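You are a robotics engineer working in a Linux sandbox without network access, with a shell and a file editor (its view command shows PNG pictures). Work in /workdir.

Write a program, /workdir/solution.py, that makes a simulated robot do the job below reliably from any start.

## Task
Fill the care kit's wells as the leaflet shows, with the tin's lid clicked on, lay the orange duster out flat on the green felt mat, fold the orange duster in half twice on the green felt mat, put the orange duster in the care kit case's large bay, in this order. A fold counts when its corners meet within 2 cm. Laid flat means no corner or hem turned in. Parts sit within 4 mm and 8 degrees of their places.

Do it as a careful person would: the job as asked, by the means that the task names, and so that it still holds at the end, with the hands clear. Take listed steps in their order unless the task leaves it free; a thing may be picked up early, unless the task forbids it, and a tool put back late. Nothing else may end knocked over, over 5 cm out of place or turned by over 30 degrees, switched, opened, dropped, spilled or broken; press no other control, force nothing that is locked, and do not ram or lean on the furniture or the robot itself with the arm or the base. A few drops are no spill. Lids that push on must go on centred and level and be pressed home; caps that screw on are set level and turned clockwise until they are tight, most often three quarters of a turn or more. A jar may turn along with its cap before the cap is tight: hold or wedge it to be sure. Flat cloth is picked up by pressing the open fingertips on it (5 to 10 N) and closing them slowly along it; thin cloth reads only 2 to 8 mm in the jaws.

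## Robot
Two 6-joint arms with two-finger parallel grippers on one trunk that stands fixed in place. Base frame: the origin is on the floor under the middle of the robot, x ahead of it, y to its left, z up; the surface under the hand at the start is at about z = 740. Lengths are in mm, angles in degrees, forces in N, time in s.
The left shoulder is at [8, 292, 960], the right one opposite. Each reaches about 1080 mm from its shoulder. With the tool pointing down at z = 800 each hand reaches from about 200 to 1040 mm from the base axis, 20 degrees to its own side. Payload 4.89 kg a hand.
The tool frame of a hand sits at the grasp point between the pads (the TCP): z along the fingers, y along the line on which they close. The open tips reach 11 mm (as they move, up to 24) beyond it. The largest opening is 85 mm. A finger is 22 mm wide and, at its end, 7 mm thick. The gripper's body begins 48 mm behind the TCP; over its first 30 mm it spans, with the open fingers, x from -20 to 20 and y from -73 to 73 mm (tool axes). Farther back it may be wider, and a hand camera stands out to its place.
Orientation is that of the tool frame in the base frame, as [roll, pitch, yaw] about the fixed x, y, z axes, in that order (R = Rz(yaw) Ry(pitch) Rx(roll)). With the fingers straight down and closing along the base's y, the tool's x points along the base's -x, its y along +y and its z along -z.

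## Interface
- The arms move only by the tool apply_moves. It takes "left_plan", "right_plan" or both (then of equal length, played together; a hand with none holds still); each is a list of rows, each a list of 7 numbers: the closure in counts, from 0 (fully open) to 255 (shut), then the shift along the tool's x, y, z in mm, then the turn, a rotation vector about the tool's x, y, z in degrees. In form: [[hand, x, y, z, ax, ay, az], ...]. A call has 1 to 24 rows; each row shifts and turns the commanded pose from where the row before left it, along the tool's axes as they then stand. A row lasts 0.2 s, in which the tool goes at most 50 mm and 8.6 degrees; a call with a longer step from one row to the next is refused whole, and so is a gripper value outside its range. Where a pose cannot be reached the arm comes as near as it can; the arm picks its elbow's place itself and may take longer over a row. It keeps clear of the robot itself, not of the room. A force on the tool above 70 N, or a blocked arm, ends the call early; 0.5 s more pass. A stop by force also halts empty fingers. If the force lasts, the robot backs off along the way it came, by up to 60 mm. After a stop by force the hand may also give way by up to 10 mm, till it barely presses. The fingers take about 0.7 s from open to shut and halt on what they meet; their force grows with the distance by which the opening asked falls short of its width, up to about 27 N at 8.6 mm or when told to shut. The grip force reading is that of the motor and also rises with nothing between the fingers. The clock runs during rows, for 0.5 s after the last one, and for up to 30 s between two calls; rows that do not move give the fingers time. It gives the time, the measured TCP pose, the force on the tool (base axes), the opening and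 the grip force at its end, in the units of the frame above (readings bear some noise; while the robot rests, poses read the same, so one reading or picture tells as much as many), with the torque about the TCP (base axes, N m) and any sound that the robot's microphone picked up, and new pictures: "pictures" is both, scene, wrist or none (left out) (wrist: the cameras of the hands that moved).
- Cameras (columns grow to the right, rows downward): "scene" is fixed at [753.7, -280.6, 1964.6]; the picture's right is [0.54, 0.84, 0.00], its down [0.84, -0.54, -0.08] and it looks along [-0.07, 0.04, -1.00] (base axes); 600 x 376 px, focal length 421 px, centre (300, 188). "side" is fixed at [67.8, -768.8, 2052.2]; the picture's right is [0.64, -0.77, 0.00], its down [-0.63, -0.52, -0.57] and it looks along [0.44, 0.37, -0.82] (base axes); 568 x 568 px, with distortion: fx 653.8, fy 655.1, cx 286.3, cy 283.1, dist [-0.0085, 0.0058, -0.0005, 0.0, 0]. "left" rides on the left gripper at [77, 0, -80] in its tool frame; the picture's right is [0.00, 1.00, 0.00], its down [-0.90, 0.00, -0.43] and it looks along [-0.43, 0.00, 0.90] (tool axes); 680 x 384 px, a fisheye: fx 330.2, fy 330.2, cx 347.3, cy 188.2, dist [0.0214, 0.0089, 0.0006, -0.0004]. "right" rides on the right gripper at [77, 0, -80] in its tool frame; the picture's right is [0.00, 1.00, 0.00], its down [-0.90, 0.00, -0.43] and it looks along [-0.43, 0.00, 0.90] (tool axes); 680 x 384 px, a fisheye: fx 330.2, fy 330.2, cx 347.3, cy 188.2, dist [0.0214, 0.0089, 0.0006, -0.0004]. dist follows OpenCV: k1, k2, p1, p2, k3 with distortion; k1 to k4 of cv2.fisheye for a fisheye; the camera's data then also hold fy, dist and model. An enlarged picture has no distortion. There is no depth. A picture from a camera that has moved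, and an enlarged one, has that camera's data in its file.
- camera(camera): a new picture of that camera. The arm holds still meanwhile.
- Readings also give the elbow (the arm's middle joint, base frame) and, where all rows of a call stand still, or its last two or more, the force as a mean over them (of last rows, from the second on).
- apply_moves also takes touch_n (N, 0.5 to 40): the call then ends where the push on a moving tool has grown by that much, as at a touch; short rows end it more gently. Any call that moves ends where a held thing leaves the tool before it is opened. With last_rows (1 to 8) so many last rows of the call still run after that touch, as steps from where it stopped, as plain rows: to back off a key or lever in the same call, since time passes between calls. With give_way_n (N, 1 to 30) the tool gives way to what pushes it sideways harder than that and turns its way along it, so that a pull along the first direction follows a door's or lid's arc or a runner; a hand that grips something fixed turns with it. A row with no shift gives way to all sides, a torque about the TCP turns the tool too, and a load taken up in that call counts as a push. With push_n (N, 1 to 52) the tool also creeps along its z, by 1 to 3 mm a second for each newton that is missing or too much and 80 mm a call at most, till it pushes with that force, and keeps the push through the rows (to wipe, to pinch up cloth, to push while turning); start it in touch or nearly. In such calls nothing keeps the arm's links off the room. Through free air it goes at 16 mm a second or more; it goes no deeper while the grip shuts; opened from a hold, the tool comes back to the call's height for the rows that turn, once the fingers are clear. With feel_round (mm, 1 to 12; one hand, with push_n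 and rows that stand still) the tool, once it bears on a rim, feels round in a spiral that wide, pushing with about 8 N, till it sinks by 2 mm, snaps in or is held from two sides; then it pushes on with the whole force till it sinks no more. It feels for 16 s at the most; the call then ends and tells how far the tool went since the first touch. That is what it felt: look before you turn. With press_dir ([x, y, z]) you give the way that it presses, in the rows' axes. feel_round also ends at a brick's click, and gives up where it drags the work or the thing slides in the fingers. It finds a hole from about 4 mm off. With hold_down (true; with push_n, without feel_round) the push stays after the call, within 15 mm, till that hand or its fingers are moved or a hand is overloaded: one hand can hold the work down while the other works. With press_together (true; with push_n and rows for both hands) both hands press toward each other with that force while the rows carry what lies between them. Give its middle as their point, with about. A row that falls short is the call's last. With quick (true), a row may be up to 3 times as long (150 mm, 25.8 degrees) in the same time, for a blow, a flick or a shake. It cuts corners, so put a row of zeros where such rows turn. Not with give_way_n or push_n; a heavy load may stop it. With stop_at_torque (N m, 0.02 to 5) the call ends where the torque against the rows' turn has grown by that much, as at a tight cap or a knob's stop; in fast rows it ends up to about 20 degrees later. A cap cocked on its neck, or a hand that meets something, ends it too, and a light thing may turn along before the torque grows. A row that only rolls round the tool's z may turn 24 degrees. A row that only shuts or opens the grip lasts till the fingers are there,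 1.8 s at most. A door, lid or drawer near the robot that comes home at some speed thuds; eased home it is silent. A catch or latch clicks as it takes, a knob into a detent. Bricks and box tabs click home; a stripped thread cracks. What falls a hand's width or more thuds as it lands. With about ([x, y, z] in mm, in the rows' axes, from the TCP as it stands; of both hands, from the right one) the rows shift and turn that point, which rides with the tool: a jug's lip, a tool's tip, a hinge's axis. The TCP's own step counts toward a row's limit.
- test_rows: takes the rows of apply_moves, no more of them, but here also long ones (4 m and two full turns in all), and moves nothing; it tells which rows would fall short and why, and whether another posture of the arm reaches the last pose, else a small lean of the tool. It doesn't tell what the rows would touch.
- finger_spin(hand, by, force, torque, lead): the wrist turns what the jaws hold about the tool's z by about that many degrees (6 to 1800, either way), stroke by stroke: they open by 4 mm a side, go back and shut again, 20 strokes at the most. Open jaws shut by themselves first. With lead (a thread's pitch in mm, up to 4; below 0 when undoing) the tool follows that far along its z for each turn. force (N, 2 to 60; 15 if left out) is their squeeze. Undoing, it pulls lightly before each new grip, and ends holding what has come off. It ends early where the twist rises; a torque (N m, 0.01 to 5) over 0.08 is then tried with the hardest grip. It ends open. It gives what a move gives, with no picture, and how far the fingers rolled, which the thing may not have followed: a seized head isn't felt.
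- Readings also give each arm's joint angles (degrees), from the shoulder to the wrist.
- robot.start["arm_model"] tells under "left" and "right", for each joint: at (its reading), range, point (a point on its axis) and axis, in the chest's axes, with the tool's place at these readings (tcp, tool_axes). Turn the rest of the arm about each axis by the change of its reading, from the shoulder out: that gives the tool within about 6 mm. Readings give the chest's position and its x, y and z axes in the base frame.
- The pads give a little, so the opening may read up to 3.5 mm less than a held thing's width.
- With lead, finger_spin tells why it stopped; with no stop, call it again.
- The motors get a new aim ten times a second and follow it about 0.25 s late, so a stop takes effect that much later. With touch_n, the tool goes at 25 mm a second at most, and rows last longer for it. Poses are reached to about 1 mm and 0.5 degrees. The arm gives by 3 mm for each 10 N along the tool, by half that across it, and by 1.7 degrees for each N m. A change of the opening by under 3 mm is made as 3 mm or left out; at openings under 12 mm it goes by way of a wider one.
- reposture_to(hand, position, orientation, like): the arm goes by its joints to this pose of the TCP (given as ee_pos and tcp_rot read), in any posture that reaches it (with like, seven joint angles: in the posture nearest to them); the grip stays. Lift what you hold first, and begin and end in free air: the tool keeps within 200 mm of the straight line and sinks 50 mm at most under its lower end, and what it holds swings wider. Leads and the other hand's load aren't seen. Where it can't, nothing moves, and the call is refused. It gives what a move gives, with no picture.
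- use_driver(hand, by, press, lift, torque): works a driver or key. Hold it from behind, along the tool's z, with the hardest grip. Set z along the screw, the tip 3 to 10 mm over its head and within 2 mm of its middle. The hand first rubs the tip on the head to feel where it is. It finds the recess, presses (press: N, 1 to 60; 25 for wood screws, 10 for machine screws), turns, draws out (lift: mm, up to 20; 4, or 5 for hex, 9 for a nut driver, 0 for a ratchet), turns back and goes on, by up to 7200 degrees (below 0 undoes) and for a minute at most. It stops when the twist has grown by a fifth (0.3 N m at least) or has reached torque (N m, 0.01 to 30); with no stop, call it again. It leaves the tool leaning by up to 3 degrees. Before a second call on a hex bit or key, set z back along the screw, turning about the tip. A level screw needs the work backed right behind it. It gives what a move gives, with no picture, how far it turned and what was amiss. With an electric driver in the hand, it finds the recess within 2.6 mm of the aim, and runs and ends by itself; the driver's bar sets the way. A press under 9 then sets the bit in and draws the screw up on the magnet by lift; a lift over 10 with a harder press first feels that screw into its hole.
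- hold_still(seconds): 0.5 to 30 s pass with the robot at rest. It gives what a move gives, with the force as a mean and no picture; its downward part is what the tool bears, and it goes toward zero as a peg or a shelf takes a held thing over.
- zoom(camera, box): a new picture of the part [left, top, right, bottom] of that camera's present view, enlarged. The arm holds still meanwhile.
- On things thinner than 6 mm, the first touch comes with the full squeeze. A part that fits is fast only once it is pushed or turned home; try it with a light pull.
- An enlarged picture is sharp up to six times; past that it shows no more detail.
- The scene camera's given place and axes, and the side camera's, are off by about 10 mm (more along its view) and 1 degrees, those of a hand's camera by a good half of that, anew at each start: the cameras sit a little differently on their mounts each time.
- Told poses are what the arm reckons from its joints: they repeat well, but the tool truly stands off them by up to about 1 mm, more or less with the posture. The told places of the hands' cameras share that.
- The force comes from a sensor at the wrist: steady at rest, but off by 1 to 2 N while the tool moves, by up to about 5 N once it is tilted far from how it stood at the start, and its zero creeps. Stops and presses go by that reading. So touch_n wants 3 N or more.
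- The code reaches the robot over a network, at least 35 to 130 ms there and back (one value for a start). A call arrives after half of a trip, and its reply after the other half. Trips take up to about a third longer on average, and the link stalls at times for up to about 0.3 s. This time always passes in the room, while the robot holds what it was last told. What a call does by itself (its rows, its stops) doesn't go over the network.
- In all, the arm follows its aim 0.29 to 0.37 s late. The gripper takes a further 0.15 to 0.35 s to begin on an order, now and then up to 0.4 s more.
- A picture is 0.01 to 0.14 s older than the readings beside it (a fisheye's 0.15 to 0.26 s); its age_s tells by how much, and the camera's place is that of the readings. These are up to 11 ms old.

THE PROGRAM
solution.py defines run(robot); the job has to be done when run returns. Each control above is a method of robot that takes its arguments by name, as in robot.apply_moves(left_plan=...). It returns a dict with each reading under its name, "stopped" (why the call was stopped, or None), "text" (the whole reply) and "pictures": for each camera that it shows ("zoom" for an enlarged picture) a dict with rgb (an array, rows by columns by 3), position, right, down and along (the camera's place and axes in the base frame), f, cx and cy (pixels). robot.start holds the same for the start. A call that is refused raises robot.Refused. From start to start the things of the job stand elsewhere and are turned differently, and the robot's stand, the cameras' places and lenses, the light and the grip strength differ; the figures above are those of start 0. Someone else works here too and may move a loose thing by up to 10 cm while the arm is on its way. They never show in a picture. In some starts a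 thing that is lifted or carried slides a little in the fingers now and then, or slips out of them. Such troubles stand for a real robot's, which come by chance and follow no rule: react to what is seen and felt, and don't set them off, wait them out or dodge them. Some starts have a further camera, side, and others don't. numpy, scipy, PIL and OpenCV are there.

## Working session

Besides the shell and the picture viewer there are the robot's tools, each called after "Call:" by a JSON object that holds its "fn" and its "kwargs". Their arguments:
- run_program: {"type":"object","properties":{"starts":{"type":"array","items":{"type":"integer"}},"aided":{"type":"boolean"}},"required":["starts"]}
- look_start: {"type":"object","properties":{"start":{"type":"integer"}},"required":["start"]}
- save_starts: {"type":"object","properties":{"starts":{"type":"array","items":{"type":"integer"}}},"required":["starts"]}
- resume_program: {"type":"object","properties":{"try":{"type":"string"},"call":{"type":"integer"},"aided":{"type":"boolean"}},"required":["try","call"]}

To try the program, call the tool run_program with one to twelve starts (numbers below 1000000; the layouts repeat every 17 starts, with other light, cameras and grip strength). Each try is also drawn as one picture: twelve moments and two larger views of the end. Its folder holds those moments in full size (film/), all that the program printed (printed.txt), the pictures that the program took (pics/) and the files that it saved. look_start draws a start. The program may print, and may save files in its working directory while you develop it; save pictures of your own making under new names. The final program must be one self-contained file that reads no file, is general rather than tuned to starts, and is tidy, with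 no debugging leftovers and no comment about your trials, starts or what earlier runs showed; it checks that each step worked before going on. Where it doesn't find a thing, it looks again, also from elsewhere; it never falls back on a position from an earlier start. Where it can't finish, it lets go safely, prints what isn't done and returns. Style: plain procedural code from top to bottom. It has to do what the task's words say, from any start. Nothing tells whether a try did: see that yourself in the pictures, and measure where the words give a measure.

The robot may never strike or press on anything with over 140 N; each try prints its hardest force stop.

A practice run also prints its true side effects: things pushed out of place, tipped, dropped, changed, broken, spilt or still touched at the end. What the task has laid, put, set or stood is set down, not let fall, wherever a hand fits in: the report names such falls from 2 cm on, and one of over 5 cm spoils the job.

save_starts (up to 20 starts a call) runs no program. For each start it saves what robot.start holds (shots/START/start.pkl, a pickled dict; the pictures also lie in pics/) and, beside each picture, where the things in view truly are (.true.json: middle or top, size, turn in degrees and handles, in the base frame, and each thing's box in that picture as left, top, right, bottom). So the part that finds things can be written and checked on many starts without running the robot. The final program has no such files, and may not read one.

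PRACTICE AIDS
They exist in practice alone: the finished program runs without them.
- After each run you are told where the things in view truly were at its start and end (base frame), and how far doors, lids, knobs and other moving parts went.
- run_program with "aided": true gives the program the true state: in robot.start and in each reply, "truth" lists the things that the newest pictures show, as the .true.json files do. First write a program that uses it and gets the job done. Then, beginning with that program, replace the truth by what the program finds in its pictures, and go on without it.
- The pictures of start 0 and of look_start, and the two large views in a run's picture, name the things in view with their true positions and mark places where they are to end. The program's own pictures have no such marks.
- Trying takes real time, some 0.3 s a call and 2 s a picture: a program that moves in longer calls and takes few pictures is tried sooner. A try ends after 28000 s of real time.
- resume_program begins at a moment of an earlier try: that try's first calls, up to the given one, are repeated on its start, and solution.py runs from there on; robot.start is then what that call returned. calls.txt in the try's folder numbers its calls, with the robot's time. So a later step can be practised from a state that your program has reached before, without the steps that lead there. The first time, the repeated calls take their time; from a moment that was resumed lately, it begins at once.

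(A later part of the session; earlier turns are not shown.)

```bash
cd /workdir; cat dev/p7_flat.py; cat dev/p9_main.py; cat dev/c1.py; cat dev/f1.py; cat dev/e2.py; cat dev/dbg.py
```

```text
# ---------------------------------------------------------------- laying the duster flat

DUSTER, CELL, STEP = 270.0, 1.5, 3.0


def redness(picture):
    rgb = colours(picture)
    return (rgb[..., 0] - rgb[..., 1]) / (rgb.sum(-1) + 0.15)


def outline_of(pictures, centre):
    """The duster's outline, counter-clockwise at even steps, and how creased it is just inside each point."""
    cells = grid(centre, (255, 300), CELL)
    views = [top_view([picture], cells, redness) for picture in pictures]
    palest, reddest = np.min([np.where(seen, value, 2) for value, seen in views], 0), np.max([value for value, _ in views], 0)
    least = np.where(on_mat(cells, -5) & (reddest > 0.17), -0.01, np.where(on_table(cells, 4), 0.06, 0.165))
    orange = np.where(in_case(cells, 25), reddest > 0.165, (palest > least) & (palest < 2))
    labels, count = ndimage.label(ndimage.binary_opening(orange & on_table(cells, -15), iterations=2))
    if not count:
        return None
    covered = ndimage.binary_fill_holes(labels == 1 + np.argmax(np.bincount(labels.ravel())[1:]))
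    border = max(cv2.findContours(covered.astype(np.uint8), cv2.RETR_EXTERNAL, cv2.CHAIN_APPROX_NONE)[0], key=len)[:, 0]
    points = ndimage.gaussian_filter1d(cells[border[:, 1], border[:, 0]], 1, axis=0, mode="wrap")
    points = points if area(points) > 0 else points[::-1]
    along = np.concatenate([[0], np.cumsum(np.linalg.norm(np.diff(points, axis=0), axis=1))])
    points = np.column_stack([np.interp(np.arange(0, along[-1], STEP), along, column) for column in points.T])
    shade = [top_view([picture], cells, lambda picture: np.log(colours(picture)[..., 0] + 0.05))[0] for picture in pictures]
    inner = ndimage.binary_erosion(covered, iterations=4)
    slope = np.max([ndimage.gaussian_gradient_magnitude(one, 1) * ndimage.binary_erosion(seen, iterations=4)
                    for one, (_, seen) in zip(shade, views)], 0)
    creased = cv2.blur(np.clip(slope / 0.02 - 0.5, 0, 1) * inner, (41, 41)) / (cv2.blur(1.0 * inner, (41, 41)) + 1e-3)
    W['dbg'] = (cells, covered, slope, inner)
    return points, sample(creased.astype(np.float32), ((points - cells[0, 0]) / CELL)[:, 1::-1])


def area(points):
    return np.cross(points, np.roll(points, -1, 0))[:, 2].sum() / 2


def view_duster():
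    """Looks down on the mat with both hands. Returns the duster's outline and its creases."""
    middle, span = pair_of_hands()
    points = {hand: at_height(middle + (pose(hand)[0] - middle) * max(1, 240 / span), max(CRUISE, pose(hand)[0][2]))
              for hand in HANDS}
    glide({hand: [(point, reaching(hand, point, yaw_of(hand)))] for hand, point in points.items()}, within=25)
    W["grip"].update(left=0.0, right=0.0)
    for ahead, left in ((-125, 0), (-60, 60), (-170, -40)):
        points = {hand: beside_mat(ahead, left + SIDE[hand] * 115, 1050) for hand in HANDS}
        poses = {hand: (point, reaching(hand, point, 0)) for hand, point in points.items()}
        first = half_way_round(poses)
        glide({hand: [first[hand], poses[hand]] for hand in HANDS}, rest=1)
        pictures = [take(hand) for hand in HANDS]
        found = outline_of(pictures, beside_mat(0, 30, MAT_TOP + 3))
        if found is not None and area(found[0]) > 6000:
            show(pictures, *found)
            return found
    raise Unfinished("the duster isn't found")


def directions(vectors):
    return vectors / np.maximum(np.linalg.norm(vectors, axis=-1, keepdims=True), 1e-9)


def bends(outline, leg):
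    """The inner angle at each point of the outline, over legs of so many steps, and the direction that halves it."""
    back, ahead = (directions(np.roll(outline, steps, 0) - outline) for steps in (leg, -leg))
    angle = np.degrees(np.arctan2(np.cross(ahead, back)[:, 2], np.sum(ahead * back, 1))) % 360
    return angle, np.cross(UP, directions(ahead - back))


def pinch_places(outline, creased):
    """For each point of the outline: how much it looks like a corner of one layer, where to pinch it, and the yaw."""
    angle, inward = bends(outline, 14)
    merit = (1 - np.minimum(creased, 0.7)) / (1 + ((angle - 90) / 26) ** 2) / (1 + ((bends(outline, 6)[0] - 95) / 35) ** 2)
    spots = outline + inward * np.clip(12 + 21 / np.tan(np.radians(angle[:, None] / 2)), 12, 46)
    return merit, spots, np.degrees(np.arctan2(inward[:, 1], inward[:, 0]))


def hindrance(spots):
    """What speaks against pinching at these spots: the mat's edge, the table's, the case, or a miss there before."""
    missed = sum(np.linalg.norm((spots - miss)[..., :2], axis=-1) < 25 for miss in W["missed"])
    return -0.3 * ~on_mat(spots, -5) - 5 * ~on_table(spots, 24) - 5 * in_case(spots, 35) - missed


def reachable_yaw(hand, spot, yaw, later=0.0):
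    """The yaw nearest to this one, either way round, at which the hand can pinch here and later turn by so much."""
    middle = azimuth(hand, spot)
    for change in (0, 180, -180, 15, -15, 30, -30):
        turned = middle + wrap(yaw - middle) + change
        if max(abs(turned - middle), abs(turned + later - middle)) < 160 and pinch_pose(hand, spot, turned):
            return turned
    return None


def pair_grips(spots, yaw, pitch=0):
    """The grips of two hands at these spots, closing along the heading yaw; None where the arms can't take them.

    Where there is room, the right hand's camera is turned toward the left hand, away from the case."""
    for sides in ((1, 1), (1, -1)):
        grips, room = {}, np.linalg.norm(spots[0] - spots[1]) - 70 * (sides[1] > 0)
        for hand, spot, side in zip(HANDS, spots, sides):
            grips[hand] = (spot, yaw - 90 * side, pitch * side * SIDE[hand])
            found = pinch_pose(hand, *grips[hand])
            if found is None or abs(grips[hand][1] - azimuth(hand, found[0])) > 168:
                room = -999
                break
            room += 200 * np.sin(np.radians(found[2])) * side * SIDE[hand]
        if room > 150:
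            return grips
    return None


def best_hem(outline, creased):
    """The straight stretch of the outline that is most like a whole hem: its merit, its inward direction and the grips."""
    corners, count, choices = pinch_places(outline, creased)[0], len(outline), []
    inner = np.tan(np.radians(np.clip(bends(outline, 14)[0], 45, 89.9)))
    inset = np.round(np.clip(13 + 45 / inner, 13, 42) / STEP).astype(int)
    for steps in range(48, min(104, count // 2)):
        indices = (np.arange(count)[:, None] + np.arange(steps + 1)) % count
        first, last = indices[:, 0], indices[:, -1]
        chord = outline[last] - outline
        astray = np.abs(np.cross(directions(chord)[:, None], outline[indices] - outline[:, None])[..., 2]).max(1)
        inward = np.cross(UP, directions(outline[indices[:, -9]] - outline[indices[:, 8]]))
        spots = outline[np.column_stack([first + inset, last - inset[last]]) % count] + 31 * inward[:, None]
        merit = (corners + corners[last] - astray / 50 - creased[indices].mean(1) + hindrance(spots).sum(1)
                 - np.minimum(np.abs(np.linalg.norm(chord, axis=1) - 266) / 90, 0.6))
        fit = np.linalg.norm(spots[:, 1] - spots[:, 0], axis=1) > 90
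        choices += [(merit[index], inward[index], spots[index]) for index in np.flatnonzero(fit)]
    for merit, inward, spots in sorted(choices, key=lambda choice: -choice[0])[:800]:
        for ordered in (spots, spots[::-1]):
            line = ordered[0] - ordered[1]
            yaw = wrap(bearing(line) - 90)
            grips = abs(yaw) < 97 and pair_grips(ordered, yaw, 12 * (np.linalg.norm(line) < 160))
            if grips:
                return merit, inward, grips
    return -9, None, None


def over_mat(*ways):
    return [(beside_mat(ahead, 35, z), 0, 0) for ahead, z in ways]


def bring_back(hands):
    """Draws the duster onto the mat and lets it go there, after a move that was cut short."""
    note("BRING BACK")
    lift(hands, 1060 - W["aim"][hands[0]][0][2])
    for ahead, z in ((-150, 1060), (60, 790)):
        points = {hand: beside_mat(ahead, 35 + 80 * SIDE[hand] * (len(hands) - 1), z) for hand in hands}
        glide({hand: [(point, reaching(hand, point, yaw_of(hand)))] for hand, point in points.items()}, within=25)
    let_go(hands)


def area_ahead():
    """How much of the mat ahead of the hands the duster covers, in square mm."""
    cells = grid(beside_mat(33, 35, MAT_TOP + 3), (140, 200), 4.0)
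    pictures = [take(hand) for hand in HANDS]
    note("ahead", 16 * np.sum((top_view(pictures, cells, redness)[0] > 0.06) & ~in_case(cells, 10))); cl()
    return 16 * np.sum((top_view(pictures, cells, redness)[0] > 0.06) & ~in_case(cells, 10))


def lay_by_hem(inward, grips):
    """Lifts the duster by a hem, pulls that taut, and draws each face over the mat in turn, which opens the other hem.

    If enough of it then lies on the mat to hold it there, it lets the held hem hang over the table's edge and slides
    the duster in, which opens that one too."""
    if not pinch(grips, inward):
        W["missed"] += [grip[0] for grip in grips.values()]
        return let_go(HANDS)
    yaw, span = grips["left"][1] + 90, pair_of_hands()[1]
    middle = at_height(link_hands(yaw), 860) + 40 * inward
    ways = [(middle, yaw, 0), (at_height((middle + beside_mat(-100, 35, 0)) / 2, 1020), 0.7 * yaw, 0), *over_mat((-110, 1060))]
    if together(ways, step=35):
        return bring_back(HANDS)
    glide({hand: [(W["aim"][hand][0] + SIDE[hand] * vec(0, 330 - span, 0) / 2, W["aim"][hand][1])] for hand in HANDS},
          step=4, touch_n=3.5)
    taut = pair_of_hands()[1] - 6
    W["link"] = {hand: (vec(0, SIDE[hand] * taut / 2, 0), W["link"][hand][1]) for hand in HANDS}
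    note("stretch", yaw, inward @ heading(yaw), span, taut)
    for ways in (over_mat((-265, 1060), (-265, 880)), over_mat((-200, 870), (100, 880), (170, 960), (180, 1040), (180, 1040)),
                 over_mat((-50, 810), (-140, 795), (-140, 795))):
        if together(ways, step=35):
            return bring_back(HANDS)
    long_enough = area_ahead() > 24000
    together(over_mat((-200, 785), (-255, 770)) if long_enough else over_mat((-150, 770)), step=35)
    let_go(HANDS)
    if long_enough:
        outline = view_duster()[0]
        ahead, left, _ = (outline - W["mat"]).T
        slide(outline, vec(100 - np.percentile(ahead, 85), 28 - (left.min() + left.max()) / 2, 0))


def slide(outline, travel):
    """Presses on the duster's two leading corners and slides it along the mat. Going outward, the fingertips trail."""
    course = 90 * np.round(bearing(travel) / 90)
    outward = [heading(course + turn) for turn in (45, -45)]
    spots = [outline[np.argmax(outline @ way)] - 30 * way for way in outward]
    line = spots[0] - spots[1]
    if np.linalg.norm(line) < 130:
        return
    poses = {}
    for hand, spot in zip(HANDS, spots if line @ (-0.5, 1, 0) > 0 else spots[::-1]):
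        W["grip"][hand] = counts(12)
        axes = leant(hand, at_height(spot + travel * (course == 0), 775), down(0, -15 * (course == 0)), 32 + 20 * (course != 0))
        poses[hand] = tips_on(spot, axes, 12, 2 + 9 * abs(axes[2, 1]))
    if hover(poses):
        touch_down(HANDS)
        glide({hand: [(point, axes)] * 2 + [(point + travel, axes)] for hand, (point, axes) in W["aim"].items()}, step=10, push_n=8)
        note("slid", travel, force("left"), force("right"), pose("left")[0] - W["mat"], pose("right")[0] - W["mat"])
    lift(HANDS, 70, step=25)


def lay_by_corner(outline, creased):
    """Lifts the duster by its likeliest corner, so that it falls out of its folds, and draws it over the mat."""
    merits, spots, yaws = pinch_places(outline, creased)
    ways = [beside_mat(*way) for way in ((-265, 170, 1110), (-265, 170, 830), (-190, 125, 795), (55, -25, 785), (65, -30, 770))]
    hands = HANDS if np.linalg.norm((ways[0] - W["base"]["left"])[:2]) < 400 else HANDS[::-1]
    for index, hand in itertools.product(np.argsort(-merits - hindrance(spots)), hands):
        spot, yaw = spots[index], reachable_yaw(hand, spots[index], yaws[index])
        if yaw is not None:
            break
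    note("corner", hand, merits[index])
    park(other(hand), spot)
    if not pinch({hand: (spot, yaw, 0)}):
        W["missed"].append(spot)
        return let_go([hand])
    inward, middle = heading(yaws[index]), azimuth(hand, W["mat"])
    course = middle + np.clip(wrap(-30 + yaw - yaws[index] - middle), -140, 140)
    if (sweep(hand, [at_height(spot + 30 * inward, 880), at_height(spot + 40 * inward, 1110)], yaw, step=35)
            or sweep(hand, ways[:1], course, rest=2) or sweep(hand, ways[1:], course, step=35)):
        return bring_back([hand])
    let_go([hand])


def smooth_corner(outline, corners):
    """Pins the duster with one finger, and strokes its bluntest corner outward with the other. Tells whether it could."""
    gaps = np.linalg.norm(outline - corners[:, None], axis=2).min(1)
    outward = unit(corners[gaps.argmax()] - corners.mean(0))
    spot = corners[gaps.argmax()] - (2 * gaps.max() + 16) * outward
    hand = max(HANDS, key=lambda hand: slack(hand, spot, down(0)))
    yaw = nearest_yaw(hand, spot, bearing(outward) + 90)
    ends = [pinch_pose(hand, spot + by * outward, yaw, 0, 12) for by in (0, 32)]
    found = all(ends) and pinch_pose(hand, spot, yaw, max(ends[0][2], ends[1][2], key=abs), 12)
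    if not found:
        return False
    park(other(hand), spot)
    W["grip"][hand] = counts(12)
    if hover({hand: found[:2]}):
        stroke([hand], outward, 72)
    lift([hand], 70, step=25)
    note("smoothed", hand, gaps)
    return True


def fit_corners(outline):
    """The corners of the four-sided figure that fits the outline, and how far the outline strays from it."""
    box = cv2.boxPoints(cv2.minAreaRect(outline[:, :2].astype(np.float32)))
    corners = np.column_stack([box, np.full(4, outline[0, 2])])
    corners = corners if area(corners) > 0 else corners[::-1]
    for _ in range(3):
        sides = directions(np.roll(corners, -1, 0) - corners)
        offsets = np.cross(sides[:, None], outline - corners[:, None])[..., 2]
        lines = []
        for side in range(4):
            own = outline[np.abs(offsets).argmin(0) == side, :2]
            if len(own) < 5:
                return corners, 99.0
            dx, dy, x, y = cv2.fitLine(own.astype(np.float32), cv2.DIST_HUBER, 2, 0.01, 0.01).ravel()
            lines.append(np.cross((x, y, 1), (x + dx, y + dy, 1)))
        crossings = np.cross(np.roll(lines, 1, 0), lines)
        corners[:, :2] = crossings[:, :2] / (crossings[:, 2:] + 1e-9)
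    missing = np.linalg.norm(outline - corners[:, None], axis=2).min(1)
    return corners, max(np.abs(offsets).min(0).max(), missing.max())


def side_lengths(corners):
    return np.linalg.norm(np.roll(corners, -1, 0) - corners, axis=1)


def measure_duster():
    """The duster's corners, its sides from the shortest to the longest, and how far it is from four-sided."""
    corners, astray = fit_corners(view_duster()[0])
    note("measured", np.sort(side_lengths(corners)), astray)
    return corners, np.sort(side_lengths(corners)), astray


def lay_flat():
    """Works the duster till it lies open on the mat. Returns its corners."""
    W["missed"], W["in the way"], shares, strokes = [], obstacles(), [], 0
    for _ in range(ROUNDS):
        outline, creased = view_duster()
        corners, astray = fit_corners(outline)
        share, missed = area(outline) / DUSTER ** 2, len(W["missed"])
        note("flat?", share, side_lengths(corners), astray)
        play_room = MAT_HALF - 10 - np.ptp(corners, axis=0).max() / 2
        if side_lengths(corners).min() > DUSTER - 14 and astray < 28 and play_room > -4:
            if not on_mat(corners, 2).all():
                goal = W["mat"] + np.clip(vec(-35, 28, 0), -abs(play_room), abs(play_room))
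                slide(outline, (goal - corners.mean(0)) * (1, 1, 0))
                continue
            if astray < (11 if strokes < 6 else 19):
                return corners
            strokes += 1
            if strokes % 3 and smooth_corner(outline, corners):
                continue
        merit, inward, grips = best_hem(outline, creased)
        note("hem", merit)
        stuck = len(shares) > 2 and share < min(max(shares[:-2]) + 0.03, 0.6)
        if share > 0.3 and merit > -0.9 and not stuck and (shares or share > 0.45):
            lay_by_hem(inward, grips)
            shares.append(share)
        else:
            lay_by_corner(outline, creased)
            shares = [0.0]
        W["missed"] = W["missed"] if len(W["missed"]) > missed else []
    view_duster()
    raise Unfinished("the duster doesn't come to lie flat")


# ---------------------------------------------------------------- the job

def find_things(robot):
    """Finds the mat and the case, and fits the hand cameras' mounts to them."""
    find_mat(robot)
    park("right")
    calibrate("left")
    park("left")
    pictures = calibrate("right")
    find_case()
    sights = [("mat", picture) for picture in pictures] + [("case", look_into_case(turn)) for turn in (0, -90, 90)]
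    fit_outlines(sights, (7, 4, 2, 2), remount=True)
ROUNDS=10; TRIES=1; BACKS=0
import os
def variant(tag):
    for k in range(100):
        try:
            os.mkdir(f'/workdir/dev/var/{tag}{k}'); return k
        except FileExistsError: pass
put0=put_in_bay; fold0=fold_second
def put_in_bay(corners):
    global EDGE
    EDGE=(180,-90)[variant('e')//2%2]; log('EDGE',EDGE); put0(corners)
def fold_second(corners):
    global STROKES
    STROKES=([HANDS],[("right",),("left",)])[variant('s')%2]; log('STROKES',STROKES); fold0(corners)
def take_back(*a): pass
def run(robot):
    dbegin(robot); log('wall',time.strftime('%X'))
    try:
        find_things(robot)
        dump('W',{k:W[k] for k in('case','mount','gain','mat','mat place')})
        fold_and_stow()
        log('ALL DONE')
    except Unfinished as e: log('UNFINISHED',e)
    except Exception:
        import traceback; log(traceback.format_exc())
    log('wall',time.strftime('%X'))
ROUNDS=9; TRIES=2
def run(robot):
    dbegin(robot); log('wall',time.strftime('%X'))
    try:
        find_things(robot)
        for name in SHAPES: fill(name)
        log('KIT DONE',time.strftime('%X'), W['robot'].n, W['reply']['clock'])
        pickle.dump({k:v for k,v in W.items() if k in('mount','gain','case','filled','parts','clicks','tin','mat','mat place')},open('state.pkl','wb'))
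        fold_and_stow()
        log('ALL DONE')
    except Unfinished as e: log('UNFINISHED',e)
    except Exception:
        import traceback; log(traceback.format_exc())
    finally: pickle.dump(W.get('keep'),open('keep.pkl','wb'))
    log('wall',time.strftime('%X'))
ROUNDS=10; TRIES=1; BACKS=0
SHORT,HIGH,TILT,EDGE,OPEN,OPEN2,FLIP=20,32,0,0,50,50,-1
SRC='/workdir/runs/056_start10'
def run(robot):
    dbegin(robot); log('wall',time.strftime('%X'))
    try:
        W.update(pickle.load(open(SRC+'/W00.pkl','rb'))); W['in the way']=np.zeros((0,3)); W['missed']=[]
        corners,sides,astray=measure_duster()
        k=corners[np.argmax(corners@vec(1,1,0))]
        fold_second(corners)
        park('left')
        def after():
            cl(); lift(['right'],30,step=10); W['reply']=W['robot'].hold_still(seconds=1); note('stroked',big('right')); cl()
        W['grip']['right']=counts(12)
        glide({'right':[tips_on(k+vec(-15,-82,0),spin((-1,0,0),-2)@down(180),12,up) for up in (60,15)]}); stroke(['right'],vec(0,1,0),85); after()
        W['grip']['right']=counts(6)
        glide({'right':[tips_on(k+vec(-15,-40,0),down(180),6,30),tips_on(k+vec(-15,-40,0),down(180),6,9),tips_on(k+vec(-15,-18,0),down(180),6,8)]},step=8)
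        touch_down(['right']); work_jaws({'right':[6]*24},push_n=25); work_jaws({'right':[6]*24},push_n=25); after()
        W['grip']['right']=counts(12)
        glide({'right':[tips_on(k+vec(-15,-72,0),spin((-1,0,0),0.3)@down(180),12,up) for up in (40,40,15)]}); stroke(['right'],vec(0,1,0),72); after()
        corners,sides,astray=measure_duster()
        put_in_bay(corners)
        covered=duster_at_case(); log(len(covered) and lies_in_bay(covered))
    except Unfinished as e: log('UNFINISHED',e)
    except Exception:
        import traceback; log(traceback.format_exc())
    log('wall',time.strftime('%X'))


# ---- debug helpers
import time, pickle, json
from PIL import Image
T0=time.time()
LOG=open('log.txt','w')
def log(*a): print(*a,file=LOG,flush=True)
class Spy:
    def __init__(s,robot): s.r=robot; s.start=robot.start; s.Refused=robot.Refused; s.n=0; keep(robot.start)
    def __getattr__(s,name):
        f=getattr(s.r,name)
        def g(**k):
            r=f(**k); s.n+=1; keep(r); return r
        return g
def dump(tag,o): pickle.dump(o,open(f"{tag}{W.get('nsave',0):02d}.pkl",'wb'))
def truth(name): return W['truth'][name]
def keep(r):
    for t in r.get('truth') or []: W.setdefault('truth',{})[t['name']]=t
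def dbegin(robot):
    if 'arm_model' not in robot.start: robot.start['arm_model']=pickle.load(open('/workdir/shots/0/start.pkl','rb'))['arm_model']
    begin(Spy(robot))
    W['wide']={c:dict(p,camera=c) for c,p in robot.start['pictures'].items() if c not in HANDS and c!='zoom'}
def save(tag,im):
    W['nsave']=W.get('nsave',0)+1
    Image.fromarray(im).save(f"d{W['nsave']:02d}_{tag}.png")
def enlarge(camera, centre, half):
    whole = W["wide"][camera]
    pixels = project(whole, grid(centre, half, 2 * half).reshape(-1, 3))
    rows, columns = whole["rgb"].shape[:2]
    low, high = np.maximum(pixels.min(0), 0), np.minimum(pixels.max(0), (columns, rows))
    return take(camera, [*low, *high])
def snap(cam,tag,box=None):
    p=take(cam,box); save(tag,p['rgb']); return p
def topview(tag,cam='scene',half=260):
    c=np.array(truth('green felt mat')['top'])
    p=enlarge(cam,c,half)
    if cam!='scene': save(tag,p['rgb']); return p
    im=sample(p['rgb'],project(p,grid(c,half,1.25)))[::-1,::-1].copy()
    t=truth('orange duster')
    for i,k in enumerate(t['own_corners']):
        q=on_level(p,project(p,k),c[2])
        u,v=(half-(q[1]-c[1]))/1.25,(half-(q[0]-c[0]))/1.25
        cv2.putText(im,str(i),(int(u)-4,int(v)+4),0,0.4,(0,0,255),1)
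    save(tag,im); return p
def st(tag=''):
    r=W['reply']
    log(f"[{time.time()-T0:.0f}s/{r['clock']} #{W['robot'].n}] {tag}", (r['stopped'] or '')[:60], *[f"{h[0]}: {np.round(pose(h)[0],1)} gap {gap(h)} F {force(h)}" for h in HANDS])
def cl(tag=''):
    t=truth('orange duster'); c=np.array(t['own_corners'])
    log('   cloth',tag,c.astype(int).tolist(),'open',t['lies_open'],'top',t['top_z'],'sides',np.round(np.linalg.norm(c-np.roll(c,-1,0),axis=1)))
    return c
FULL=dict(tin='beeswax tin',lid='beeswax tin lid',brush='buffing brush',slicker='edge slicker',eraser='suede eraser',dauber='wool dauber',dye='leather dye bottle',oil='leather oil bottle')
np.set_printoptions(suppress=True,linewidth=200,precision=1)
def note(tag,*a):
    o=[]
    for x in a:
        if isinstance(x,dict): save(tag.replace(' ','')+('_'+a[0][:8] if isinstance(a[0],str) else ''),x['rgb']); dump('keep',(tag,str(a[0])[:9],{k:v for k,v in x.items() if k not in('likeness','evidence','fingers')},{k:W.get(k) for k in('case','hold','mount','gain','mat')},list(W['filled']),pose(x['camera']) if x['camera'] in HANDS else None))
        elif isinstance(x,np.ndarray) and x.ndim==3 and x.dtype==np.uint8: save(tag.replace(' ',''),x)
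        else: o.append(round(float(x),2) if isinstance(x,(float,np.floating)) else x)
    r=W['reply']; t=W.get('truth',{}).get(FULL.get(a[0]) if a and isinstance(a[0],str) else None)
    log(f"[{time.time()-T0:.0f}/{r['clock']:.0f} #{W['robot'].n}]",tag,*o,'|',(r['stopped'] or '')[:50],'| gap',gap('left'),gap('right'),*(['| true',t['centre'],t['yaw'],t['tilt']] if t and tag in('survey','inspect','hover','filled','hold','close','LOST','fallen','picked fallen') else []))
def show(pictures,outline,creased):
    cells,covered,slope,inner=W['dbg']
    im=top_view(pictures,cells,lambda p:p['rgb'][...,0])[0]
    rgb=np.dstack([top_view(pictures,cells,lambda p:colours(p)[...,k])[0] for k in range(3)])
    im=np.clip(rgb*255,0,255).astype(np.uint8).copy()
    def px(p): q=(np.array(p,float)-cells[0,0])/CELL; return (int(round(q[1])),int(round(q[0])))
    W.setdefault('missed',[]); m=pinch_places(outline,creased)[0]
    hm,side,grips=best_hem(outline,creased)
    for spot,yaw,_ in (grips or {}).values(): cv2.line(im,px(spot+22*heading(yaw+90)),px(spot-22*heading(yaw+90)),(0,255,255),2)
    for p,c in zip(outline,creased): cv2.circle(im,px(p),0,(255,255,255))
    t=W.get('truth',{}).get('orange duster')
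    if t:
        for k in t['own_corners']: cv2.circle(im,px(k),3,(0,0,255),1)
    im=im[::-1,::-1].copy()
    for i in range(len(m)):
        if m[i]>0.15 and m[i]>=m[np.arange(i-8,i+9)%len(m)].max():
            u,v=px(outline[i]); cv2.putText(im,f'{m[i]:.1f}',(im.shape[1]-u,im.shape[0]-v),0,0.45,(255,255,0),1)
    if t: cv2.putText(im,f"{t['lies_open']} a{area(outline)/270**2:.2f} h{hm:.1f} e{fit_corners(outline)[1]:.0f}",(5,330),0,0.6,(255,255,255),2)
    if W.get('offline'): return im
    save('top',im)
    dump('view',dict(pictures=[{k:v for k,v in p.items() if k not in('likeness','evidence','fingers')} for p in pictures],truth=t,W={k:W.get(k) for k in('case','mount','gain','mat')}))
    if t: cl()
def cl(tag=''):
    if 'orange duster' not in W.get('truth',{}): return
    t=truth('orange duster'); c=np.array(t['own_corners'])
    log('   cloth',tag,(c-W['mat']).astype(int).tolist(),'open',t['lies_open'],'top',t['top_z']-742,'sides',np.round(np.linalg.norm(c-np.roll(c,-1,0),axis=1)),'diag',np.round(np.linalg.norm(c[:2]-c[2:],axis=1)))
    return c
def crop(h): return take(h,[190,110,500,340])
def big(h): return take(h,[170,60,520,384])
```

```bash
cd /workdir; cat dev/p2_camera.py dev/p3_mat.py; cat dev/fl.py; cat /tmp/a.py; cat dev/mock.py
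```

```text
# ---------------------------------------------------------------- cameras

CAMERA_PLACE = vec(77, 0, -80)
CAMERA_AXES = np.array([[0, -0.903, -0.43], [1, 0, 0], [0, -0.43, 0.903]])


def take(camera, box=None):
    """A new picture, or an enlarged part of the camera's view."""
    if box is None:
        picture = W["robot"].camera(camera=camera)["pictures"][camera]
    else:
        picture = W["robot"].zoom(camera=camera, box=[int(round(side)) for side in box])["pictures"]["zoom"]
    return dict(picture, camera=camera, gap=gap(camera) if camera in HANDS else None)


def frame(picture, mount=None):
    """The camera's place and axes (as columns), corrected by what is known of its mount."""
    if mount is None:
        mount = W["mount"].get(picture["camera"], np.zeros(6))
    axes = np.column_stack([picture["right"], picture["down"], picture["along"]])
    return picture["position"] + axes @ mount[:3], axes @ Rotation.from_rotvec(mount[3:], degrees=True).as_matrix()


def lens(picture, radius):
    """Distorted radius for a ray's angle off the axis (fisheye) or its tangent (other lenses)."""
    k = picture.get("dist")
    if k is None:
        return radius
    r2 = radius * radius
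    if picture["model"] == "fisheye":
        return radius * (1 + r2 * (k[0] + r2 * (k[1] + r2 * (k[2] + r2 * k[3]))))
    return radius * (1 + r2 * (k[0] + r2 * (k[1] + r2 * k[4])))


def project(picture, points, mount=None):
    """Pixel positions of points given in the base frame."""
    place, axes = frame(picture, mount)
    local = (np.asarray(points, float) - place) @ axes
    across = np.maximum(np.hypot(local[..., 0], local[..., 1]), 1e-9)
    if picture.get("model") == "fisheye":
        radius = np.arctan2(across, local[..., 2])
    else:
        radius = np.minimum(across / np.maximum(local[..., 2], 1e-3), 3.0)
    scale = lens(picture, radius) / across
    return np.stack([picture["cx"] + picture["f"] * scale * local[..., 0],
                     picture["cy"] + picture.get("fy", picture["f"]) * scale * local[..., 1]], -1)


def rays(picture, pixels):
    """The camera's place and the unit directions in which it sees these pixels."""
    place, axes = frame(picture)
    pixels = np.asarray(pixels, float)
    x = (pixels[..., 0] - picture["cx"]) / picture["f"]
    y = (pixels[..., 1] - picture["cy"]) / picture.get("fy", picture["f"])
    seen = np.maximum(np.hypot(x, y), 1e-9)
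    radius = seen.copy()
    for _ in range(6):
        radius = radius * seen / lens(picture, radius)
    angle = radius if picture.get("model") == "fisheye" else np.arctan(radius)
    local = np.stack([np.sin(angle) * x / seen, np.sin(angle) * y / seen, np.cos(angle)], -1)
    return place, local @ axes.T


def on_level(picture, pixels, z):
    place, directions = rays(picture, pixels)
    return place + directions * ((z - place[2]) / np.minimum(directions[..., 2:], -1e-3))


def grid(centre, half, cell):
    """Level points around the centre; rows run along x and columns along y."""
    half = np.broadcast_to(half, 2)
    x, y = (np.arange(-h, h + cell / 2, cell) for h in half)
    return np.stack(np.broadcast_arrays(centre[0] + x[:, None], centre[1] + y[None, :], centre[2]), -1)


def sample(image, pixels):
    """The image's values at any array of pixel positions."""
    flat = pixels.reshape(-1, 2).astype(np.float32)
    table = np.vstack([flat, np.zeros((256 - len(flat) % 256, 2), np.float32)]).reshape(-1, 256, 2)
    values = cv2.remap(image, table, None, cv2.INTER_LINEAR, borderMode=cv2.BORDER_REPLICATE)
    return values.reshape(-1, *image.shape[2:])[:len(flat)].reshape(*pixels.shape[:-1], *image.shape[2:])


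def in_view(picture, pixels):
    """Which pixels lie in the picture and clear of the hand's own fingers."""
    rows, columns = picture["rgb"].shape[:2]
    u, v = pixels[..., 0], pixels[..., 1]
    inside = (u > 2) & (u < columns - 3) & (v > 2) & (v < rows - 3)
    return inside & (sample(fingers(picture), pixels) == 0)


def fingers(picture):
    if "fingers" not in picture:
        plain = picture.get("model") != "fisheye"
        picture["fingers"] = np.zeros(picture["rgb"].shape[:2], np.uint8) if plain else finger_mask(picture)
    return picture["fingers"]


def finger_mask(picture):
    """The part of a hand's picture that its fingers and the lens's rim may cover."""
    rows, columns = picture["rgb"].shape[:2]
    mask = np.zeros((rows, columns), np.uint8)
    place, axes = frame(picture, np.zeros(6))
    tool = axes @ CAMERA_AXES.T
    tcp = place - tool @ CAMERA_PLACE
    inner, tip = picture["gap"] / 2, tip_length(picture["gap"])
    for side in (-1, 1):
        for (y0, y1), (z0, z1), x in (((inner, inner + 8), (tip, tip - 40), 11),
                                      ((inner + 6, inner + 14), (tip - 18, tip - 45), 11),
                                      ((inner + 4, max(inner + 32, 55)), (tip - 44, -70), 19)):
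            block = [(a, side * b, c) for a in (-x, x) for b in (y0, y1) for c in (z0, z1)]
            outline = cv2.convexHull(project(picture, tcp + np.array(block) @ tool.T).astype(np.int32))
            cv2.fillConvexPoly(mask, outline, 255)
    mask[rows - 8:] = 255
    v, u = np.mgrid[:rows, :columns]
    mask[np.hypot(u - picture["cx"], v - picture["cy"]) > 1.08 * picture["f"]] = 255
    return cv2.dilate(mask, np.ones((7, 7) if picture["camera"] in W["mount"] else (41, 41), np.uint8))


# ---------------------------------------------------------------- seeing the mat and the case

TABLE, MAT_TOP, MAT_HALF = 740.0, 742.0, 184.8
# The case in its own axes: x across it, y from the wells toward the large bay, z up from its underside.
FLOOR, FOAM, RIM = 6.0, 20.0, 26.0
CASE = (0.0, 0.0, 95.0, 169.0)
INSERT = (0.0, -87.7, 88.0, 74.9)
BAY = (0.0, 78.0, 87.0, 83.0)
WELLS = {"tin": (-52.6, -124.4, 27, 27), "brush": (37.0, -132.8, 41, 16.5), "slicker": (34.3, -86.9, 43, 12),
         "eraser": (22.5, -40.3, 10, 20), "dauber": (65.2, -39.4, 15.4, 15.4), "dye": (-19.3, -40.9, 14.4, 14.4),
         "oil": (-64.3, -54.7, 16.9, 16.9)}


def colours(picture):
    """The picture with its colour cast and exposure evened out, so that the table is mid grey."""
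    gain = W["gain"].get(picture["camera"], np.ones(3) / 255)
    return cv2.GaussianBlur(picture["rgb"].astype(np.float32), (3, 3), 0.6) * gain.astype(np.float32)


def greenness(rgb):
    return (rgb[..., 1] - np.maximum(rgb[..., 0], rgb[..., 2])) / (rgb[..., 1] + 0.05)


def placed(place, points):
    """Points of a thing in the base frame; its place is x, y, z and yaw."""
    return place[:3] + np.asarray(points, float) @ spin(UP, place[3]).T


def rectangle(box, z, spacing):
    """Points along the sides of a level rectangle (middle x, y and half sizes), and the outward direction at each."""
    points, outward = [], []
    for side in range(4):
        out, across = heading(90 * side), heading(90 * side + 90)
        depth, length = box[2 + side % 2], box[3 - side % 2] - 3
        for place in np.linspace(-length, length, int(2 * length / spacing) + 2):
            points.append(vec(box[0], box[1], z) + depth * out + place * across)
            outward.append(out)
    return np.array(points), np.array(outward)


def outlines(thing, picture):
    """A thing's edges in its own axes, their outward directions, and a picture that gets darker across them."""
    rgb = colours(picture)
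    if thing == "mat":
        return [(*rectangle((0, 0, MAT_HALF, MAT_HALF), 0, 6), 2 * np.maximum(-0.02, greenness(rgb)) * rgb[..., 1])]
    eye = (picture["position"] - W["case"][:3]) @ spin(UP, W["case"][3])
    wells = [rectangle(box, FOAM, 4) for name, box in WELLS.items() if name not in W["filled"]]
    points, outward = rectangle(INSERT, RIM, 4)
    behind_rim = np.sum((eye - points) * outward, 1) > -10
    inner = [np.vstack(both) for both in zip((points[behind_rim], outward[behind_rim]), *wells)]
    points, outward = rectangle(CASE, RIM, 6)
    over_rim = np.sum((eye - points) * outward, 1) < 0
    return [(*inner, -np.log(rgb[..., 0] + 0.03)), (points[over_rim], outward[over_rim], 2 * np.minimum(0.2, rgb[..., 0] - rgb[..., 2]))]


def find_edges(picture, feature, points, outward, reach):
    """Where the feature falls most steeply across an outline: which points, their pixels and normals."""
    middle = project(picture, points)
    tangent = project(picture, points + np.cross(UP, outward)) - middle
    normal = tangent[:, ::-1] * (1, -1) / np.maximum(np.linalg.norm(tangent, axis=1, keepdims=True), 1e-9)
    normal *= np.sign(np.sum(normal * (project(picture, points + outward) - middle), 1, keepdims=True))
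    steps = np.arange(-reach - 2, reach + 2.1, 0.5)
    pixels = middle[:, None] + steps[:, None] * normal[:, None]
    profile = sample(feature, pixels)
    fall = profile[:, :-6] - profile[:, 6:]
    rows, best = np.arange(len(points)), fall[:, 1:-1].argmax(1) + 1
    before, peak, after = (fall[rows, best + k] for k in (-1, 0, 1))
    place = steps[best + 3] + 0.25 * (after - before) / np.maximum(2 * peak - before - after, 1e-6)
    good = (peak > 0.08) & (peak >= np.maximum(before, after)) & in_view(picture, pixels[rows, best + 3])
    return good, (middle + place[:, None] * normal)[good], normal[good]


def fit_outlines(sights, reaches, remount=False):
    """Fits the places of the mat and the case, and on request the camera's mount, to their edges.

    A sight is a thing's name and a picture. Returns the share of the edges in view that fit."""
    hand = sights[0][1]["camera"]
    start = np.concatenate([W["mount"].get(hand, np.zeros(6)), W["mat place"], W["case"]])
    spread = np.concatenate([vec(8, 8, 8, 1, 1, 1) * remount, (30, 30, 0, 2), (4, 4, 0.5 * remount, 2)])
    slots = {"mat": slice(6, 10), "case": slice(10, 14)}
    models = [(slots[thing], picture, *outline) for thing, picture in sights for outline in outlines(thing, picture)]

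    def misses(change):
        values = start + change * spread
        return np.concatenate([change] + [
            np.sum((project(picture, placed(values[slot], points[good]), values[:6]) - pixels) * normal, 1)
            for (slot, picture, points, _, _), (good, pixels, normal) in zip(models, edges)])

    change, values = np.zeros(14), start
    for reach in reaches:
        edges, in_sight = [], 0
        for slot, picture, points, outward, feature in models:
            points, outward = placed(values[slot], points), outward @ spin(UP, values[slot][3]).T
            edges.append(find_edges(picture, feature, points, outward, reach))
            in_sight += in_view(picture, project(picture, points)).sum()
        change = least_squares(misses, change, loss="cauchy", f_scale=max(0.4, reach / 8), max_nfev=20).x
        values = start + change * spread
        W["mount"][hand] = values[:6]
    W["mat place"], W["case"] = values[slots["mat"]], values[slots["case"]]
    W["mat"] = W["mat place"][:3]
    return np.sum(np.abs(misses(change)[14:]) < 1.2) / max(in_sight, 60)


def top_view(pictures, cells, feature):
    """The mean over the pictures of a feature at these points, and whether any of them shows the point."""
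    total, views = 0.0, 0
    for picture in pictures:
        pixels = project(picture, cells)
        seen = in_view(picture, pixels)
        total, views = total + seen * sample(feature(picture).astype(np.float32), pixels), views + seen
    return total / np.maximum(views, 1), views > 0


def search_mat(pictures):
    """The middle of the green square that these pictures show, or None."""
    cells = grid(vec(700, 0, MAT_TOP), (600, 800), 8.0)
    green = np.minimum(1.0, 1.5 * top_view(pictures, cells, lambda picture: greenness(colours(picture)) > 0.14)[0])
    side = int(2 * MAT_HALF / 8)
    inside = cv2.blur(green, (side, side))
    score = 2 * inside * side ** 2 - cv2.blur(green, (side + 8, side + 8)) * (side + 8) ** 2
    best = np.unravel_index(score.argmax(), score.shape)
    return cells[best] if inside[best] > 0.45 else None


def balance(camera, pictures):
    """Takes a camera's colour cast and exposure from the table round the mat."""
    points = W["mat"] + rectangle((0, 0, MAT_HALF + 20, MAT_HALF + 20), 0, 8)[0]
    table = np.vstack([sample(p["rgb"], project(p, points))[in_view(p, project(p, points))] for p in pictures])
    grey = table[np.ptp(table, axis=1) < 0.3 * table.max(1)]
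    if len(grey) > 20:
        W["gain"][camera] = 0.5 / np.median(grey, 0)


def search_case(pictures):
    """The place of the dark insert with the light bay beside it, or None."""
    def contrast(picture):
        rgb = colours(picture)
        dark = (rgb.max(-1) < 0.4) & (rgb[..., 0] > rgb[..., 1]) & (rgb[..., 1] - rgb[..., 2] < 0.045)
        return 1.0 * dark - ((rgb[..., 1] > 0.4) & (rgb[..., 1] > 1.15 * rgb[..., 2]) & (rgb[..., 0] > rgb[..., 1]))

    cells = grid(at_height(W["mat"] - (0, 330, 0), TABLE + FOAM), (360, 420), 4.0)
    view = top_view(pictures, cells, contrast)[0].astype(np.float32)
    best = (0.0, None)
    for yaw in range(0, 360, 4):
        x, y, _ = np.moveaxis(grid(np.zeros(3), 196, 4.0) @ spin(UP, yaw), -1, 0)
        insert = (np.abs(x) < INSERT[2]) & (np.abs(y - INSERT[1]) < INSERT[3])
        pattern = np.float32(2.0 * insert - ((np.abs(x) < 95) & (np.abs(y) < 169)))
        score = cv2.filter2D(view, -1, pattern, borderType=cv2.BORDER_CONSTANT) / np.abs(pattern).sum()
        peak = np.unravel_index(score.argmax(), score.shape)
        if score[peak] > best[0]:
            best = (score[peak], vec(*cells[peak][:2], TABLE, yaw))
    W['dbg']=best[0]
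    return best[1] if best[0] > 0.4 else None
import sys,re,ast,numpy as np,itertools
for d in sys.argv[1:]:
    L=open(d+'/log.txt').read().splitlines()
    n=sum('flat?' in l for l in L)
    print('==',d.split('/')[-1],'rounds',n,'|',L[-2][:60])
    idx=[i for i,l in enumerate(L) if 'measured' in l]
    if not idx: continue
    last=None
    for l in L[idx[0]-1:]:
        if l.startswith('   cloth'):
            c=np.array(ast.literal_eval(re.search(r'\[\[.*\]\]',l).group(0)),float)
            sp=max(np.linalg.norm((a-b)[:2]) for a,b in itertools.combinations(c,2))
            if sp<150: print('      ',(c-c.mean(0)*(1,1,0)).round().astype(int).tolist(),'spread',round(sp))
            else: print('      ',c.astype(int).tolist())
        elif any(k in l for k in('measured','caught','STROKES','EDGE','laid','stroked','in bay','SHORT','BRING','opened','over bay','stopped"')):
            l=re.sub(r'^\[\d+/\d+ ','[',l); print('  ',l[:150])
exec(open('/workdir/dev/mock.py').read())
import glob, traceback
ROUNDS=3; TRIES=1; EDGE=180; STROKES=[("right",),("left",)]
def show(*a): pass
def cl(*a): pass
def big(*a): pass
mock(2)
n=0
for f in sorted(glob.glob('/workdir/runs/020_start*/views.pkl')):
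    V=pickle.load(open(f,'rb'))
    for v in V[1:2]:
        W.update(v['W']); W['missed']=[]; W['mat place']=vec(*W['mat'],0)
        W['filled']=list(SHAPES); W['parts']={}
        W['robot'].r.pics={p['camera']:p for p in v['pictures']}
        t=time.time()
        try:
            W["in the way"]=obstacles()
            outline,creased=view_duster()
            merit,inward,grips=best_hem(outline,creased)
            print(f.split('/')[3],W['mat'],round(area(outline)/270**2,2),round(merit,2),flush=True)
            if grips: lay_by_hem(inward,grips)
        except Exception: traceback.print_exc()
    n+=1
    for c in range(4):
        k,o=square(beside_mat(-35,25,745),5,135,135)
        o=o[np.linalg.norm(o-k[c],axis=1)>18]
        view_duster(); print('smooth',smooth_corner(o,k),end=' ')
    print('fold1');view_duster(); fold_first(k)
    k,o=square(beside_mat(max(-85,522-W["mat"][0]),42,745),0,68,135)
    print('fold2');view_duster(); fold_second(k)
    k,o=square(beside_mat(-85,110,745),0,68,68)
    print('bay');view_duster(); put_in_bay(k); duster_at_case()
exec(open('/workdir/dev/off.py').read())
import os; os.makedirs('/tmp/mock',exist_ok=True); os.chdir('/tmp/mock')
exec(open('/workdir/dev/dbg.py').read())
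class Mock:
    Refused=RuntimeError
    def __init__(s,start,pics):
        s.start=start; s.r={k:v for k,v in start.items() if k!='pictures'}; s.pics=pics; s.n=0; s.worst={}; s.r['clock']=0
    def apply_moves(s,**k):
        for h in HANDS:
            rows=k.get(h+'_plan')
            if rows is None: continue
            assert 1<=len(rows)<=24
            p=np.array(s.r[h+'_ee_pos'],float); R=Rotation.from_euler('xyz',s.r[h+'_tcp_rot'],degrees=True).as_matrix()
            for row in rows:
                lim=3 if k.get('quick') else 1
                assert 0<=row[0]<=255 and np.linalg.norm(row[1:4])<=50*lim and np.linalg.norm(row[4:])<=8.6*lim,row
                p=p+R@row[1:4]; R=R@Rotation.from_rotvec(row[4:],degrees=True).as_matrix()
                sl=slack(h,p,R)
                if sl<3: print('REACH',h,(p-W['mat']).round(),round(sl))
            s.r[h+'_ee_pos']=p; s.r[h+'_tcp_rot']=Rotation.from_matrix(R).as_euler('xyz',degrees=True)
            s.r[h+'_finger_gap']=max(2.0,float(np.interp(row[0],[0,40,80,120,160,200,241,255],[85,72.4,58.4,45.2,32.4,18.5,4,0])))
        s.r['clock']+=1; s.r['stopped']=None; s.r['text']=''
        return dict(s.r)
    def camera(s,camera): return dict(s.r,pictures={camera:s.pics[camera]})
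def mock(n=2):
    D,T,start=loadcal(n); keepW={k:W[k] for k in('mount','gain','mat','case','mat place')}
    dbegin(Mock(start,{h:[d for d in D if d['camera']==h and d['tag']=='cal'][0] for h in HANDS})); W.update(keepW); W['truth']=T
def square(c,yaw,hx=130,hy=130):
    k=c+np.array([(hx,hy,0),(-hx,hy,0),(-hx,-hy,0),(hx,-hy,0)])@spin(UP,yaw).T
    return k,np.vstack([np.linspace(a,b,int(np.linalg.norm(a-b)/3),endpoint=False) for a,b in zip(k,np.roll(k,-1,0))])
```

```bash
cd /workdir; ls runs/058_start10 runs/060_start10 | head -70; cat dev/rows.py; python3 dev/rows.py pics/a.png 300 'd*caught*.png' runs/058_start10 runs/059_start10 runs/060_start10
```

```text
runs/058_start10:
calls.txt
d01_top.png
d02_caught.png
d03_laid.png
d04_opened.png
d05_stroked.png
d06_top.png
d07_edgecaught.png
d08_overbay.png
d09_inbay.png
d10_bay.png
d11_bay.png
film
film.png
keep02.pkl
keep03.pkl
keep04.pkl
keep05.pkl
keep07.pkl
keep08.pkl
keep09.pkl
keep10.pkl
keep11.pkl
log.txt
pics
printed.txt
solution.py
view01.pkl
view06.pkl

runs/060_start10:
calls.txt
d01_top.png
d02_caught.png
d03_laid.png
d04_opened.png
d05_stroked.png
d06_stroked.png
d07_stroked.png
d08_stroked.png
d09_top.png
d10_edgecaught.png
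d11_overbay.png
d12_inbay.png
d13_bay.png
d14_bay.png
film
film.png
keep02.pkl
keep03.pkl
keep04.pkl
keep05.pkl
keep06.pkl
keep07.pkl
keep08.pkl
keep10.pkl
keep11.pkl
keep12.pkl
keep13.pkl
keep14.pkl
log.txt
pics
printed.txt
solution.py
view01.pkl
view09.pkl
import sys,glob
from PIL import Image, ImageDraw
out,h,pat=sys.argv[1],int(sys.argv[2]),sys.argv[3]
rows=[]
for d in sys.argv[4:]:
    r=[]
    for f in sorted(sum([glob.glob(f'{d}/{p}') for p in pat.split(',')],[])):
        im=Image.open(f).convert('RGB'); im=im.resize((im.width*h//im.height,h),Image.LANCZOS)
        ImageDraw.Draw(im).text((3,3),d.split('/')[-1]+' '+f.split('/')[-1][:-4],fill=(255,0,255)); r.append(im)
    cur=[];w=0
    for im in r:
        if w+im.width>2040: rows.append(cur);cur=[];w=0
        cur.append(im);w+=im.width
    if cur: rows.append(cur)
M=Image.new('RGB',(max(sum(i.width for i in r) for r in rows),h*len(rows)))
for j,r in enumerate(rows):
    x=0
    for im in r: M.paste(im,(x,j*h)); x+=im.width
M.save(out)
```

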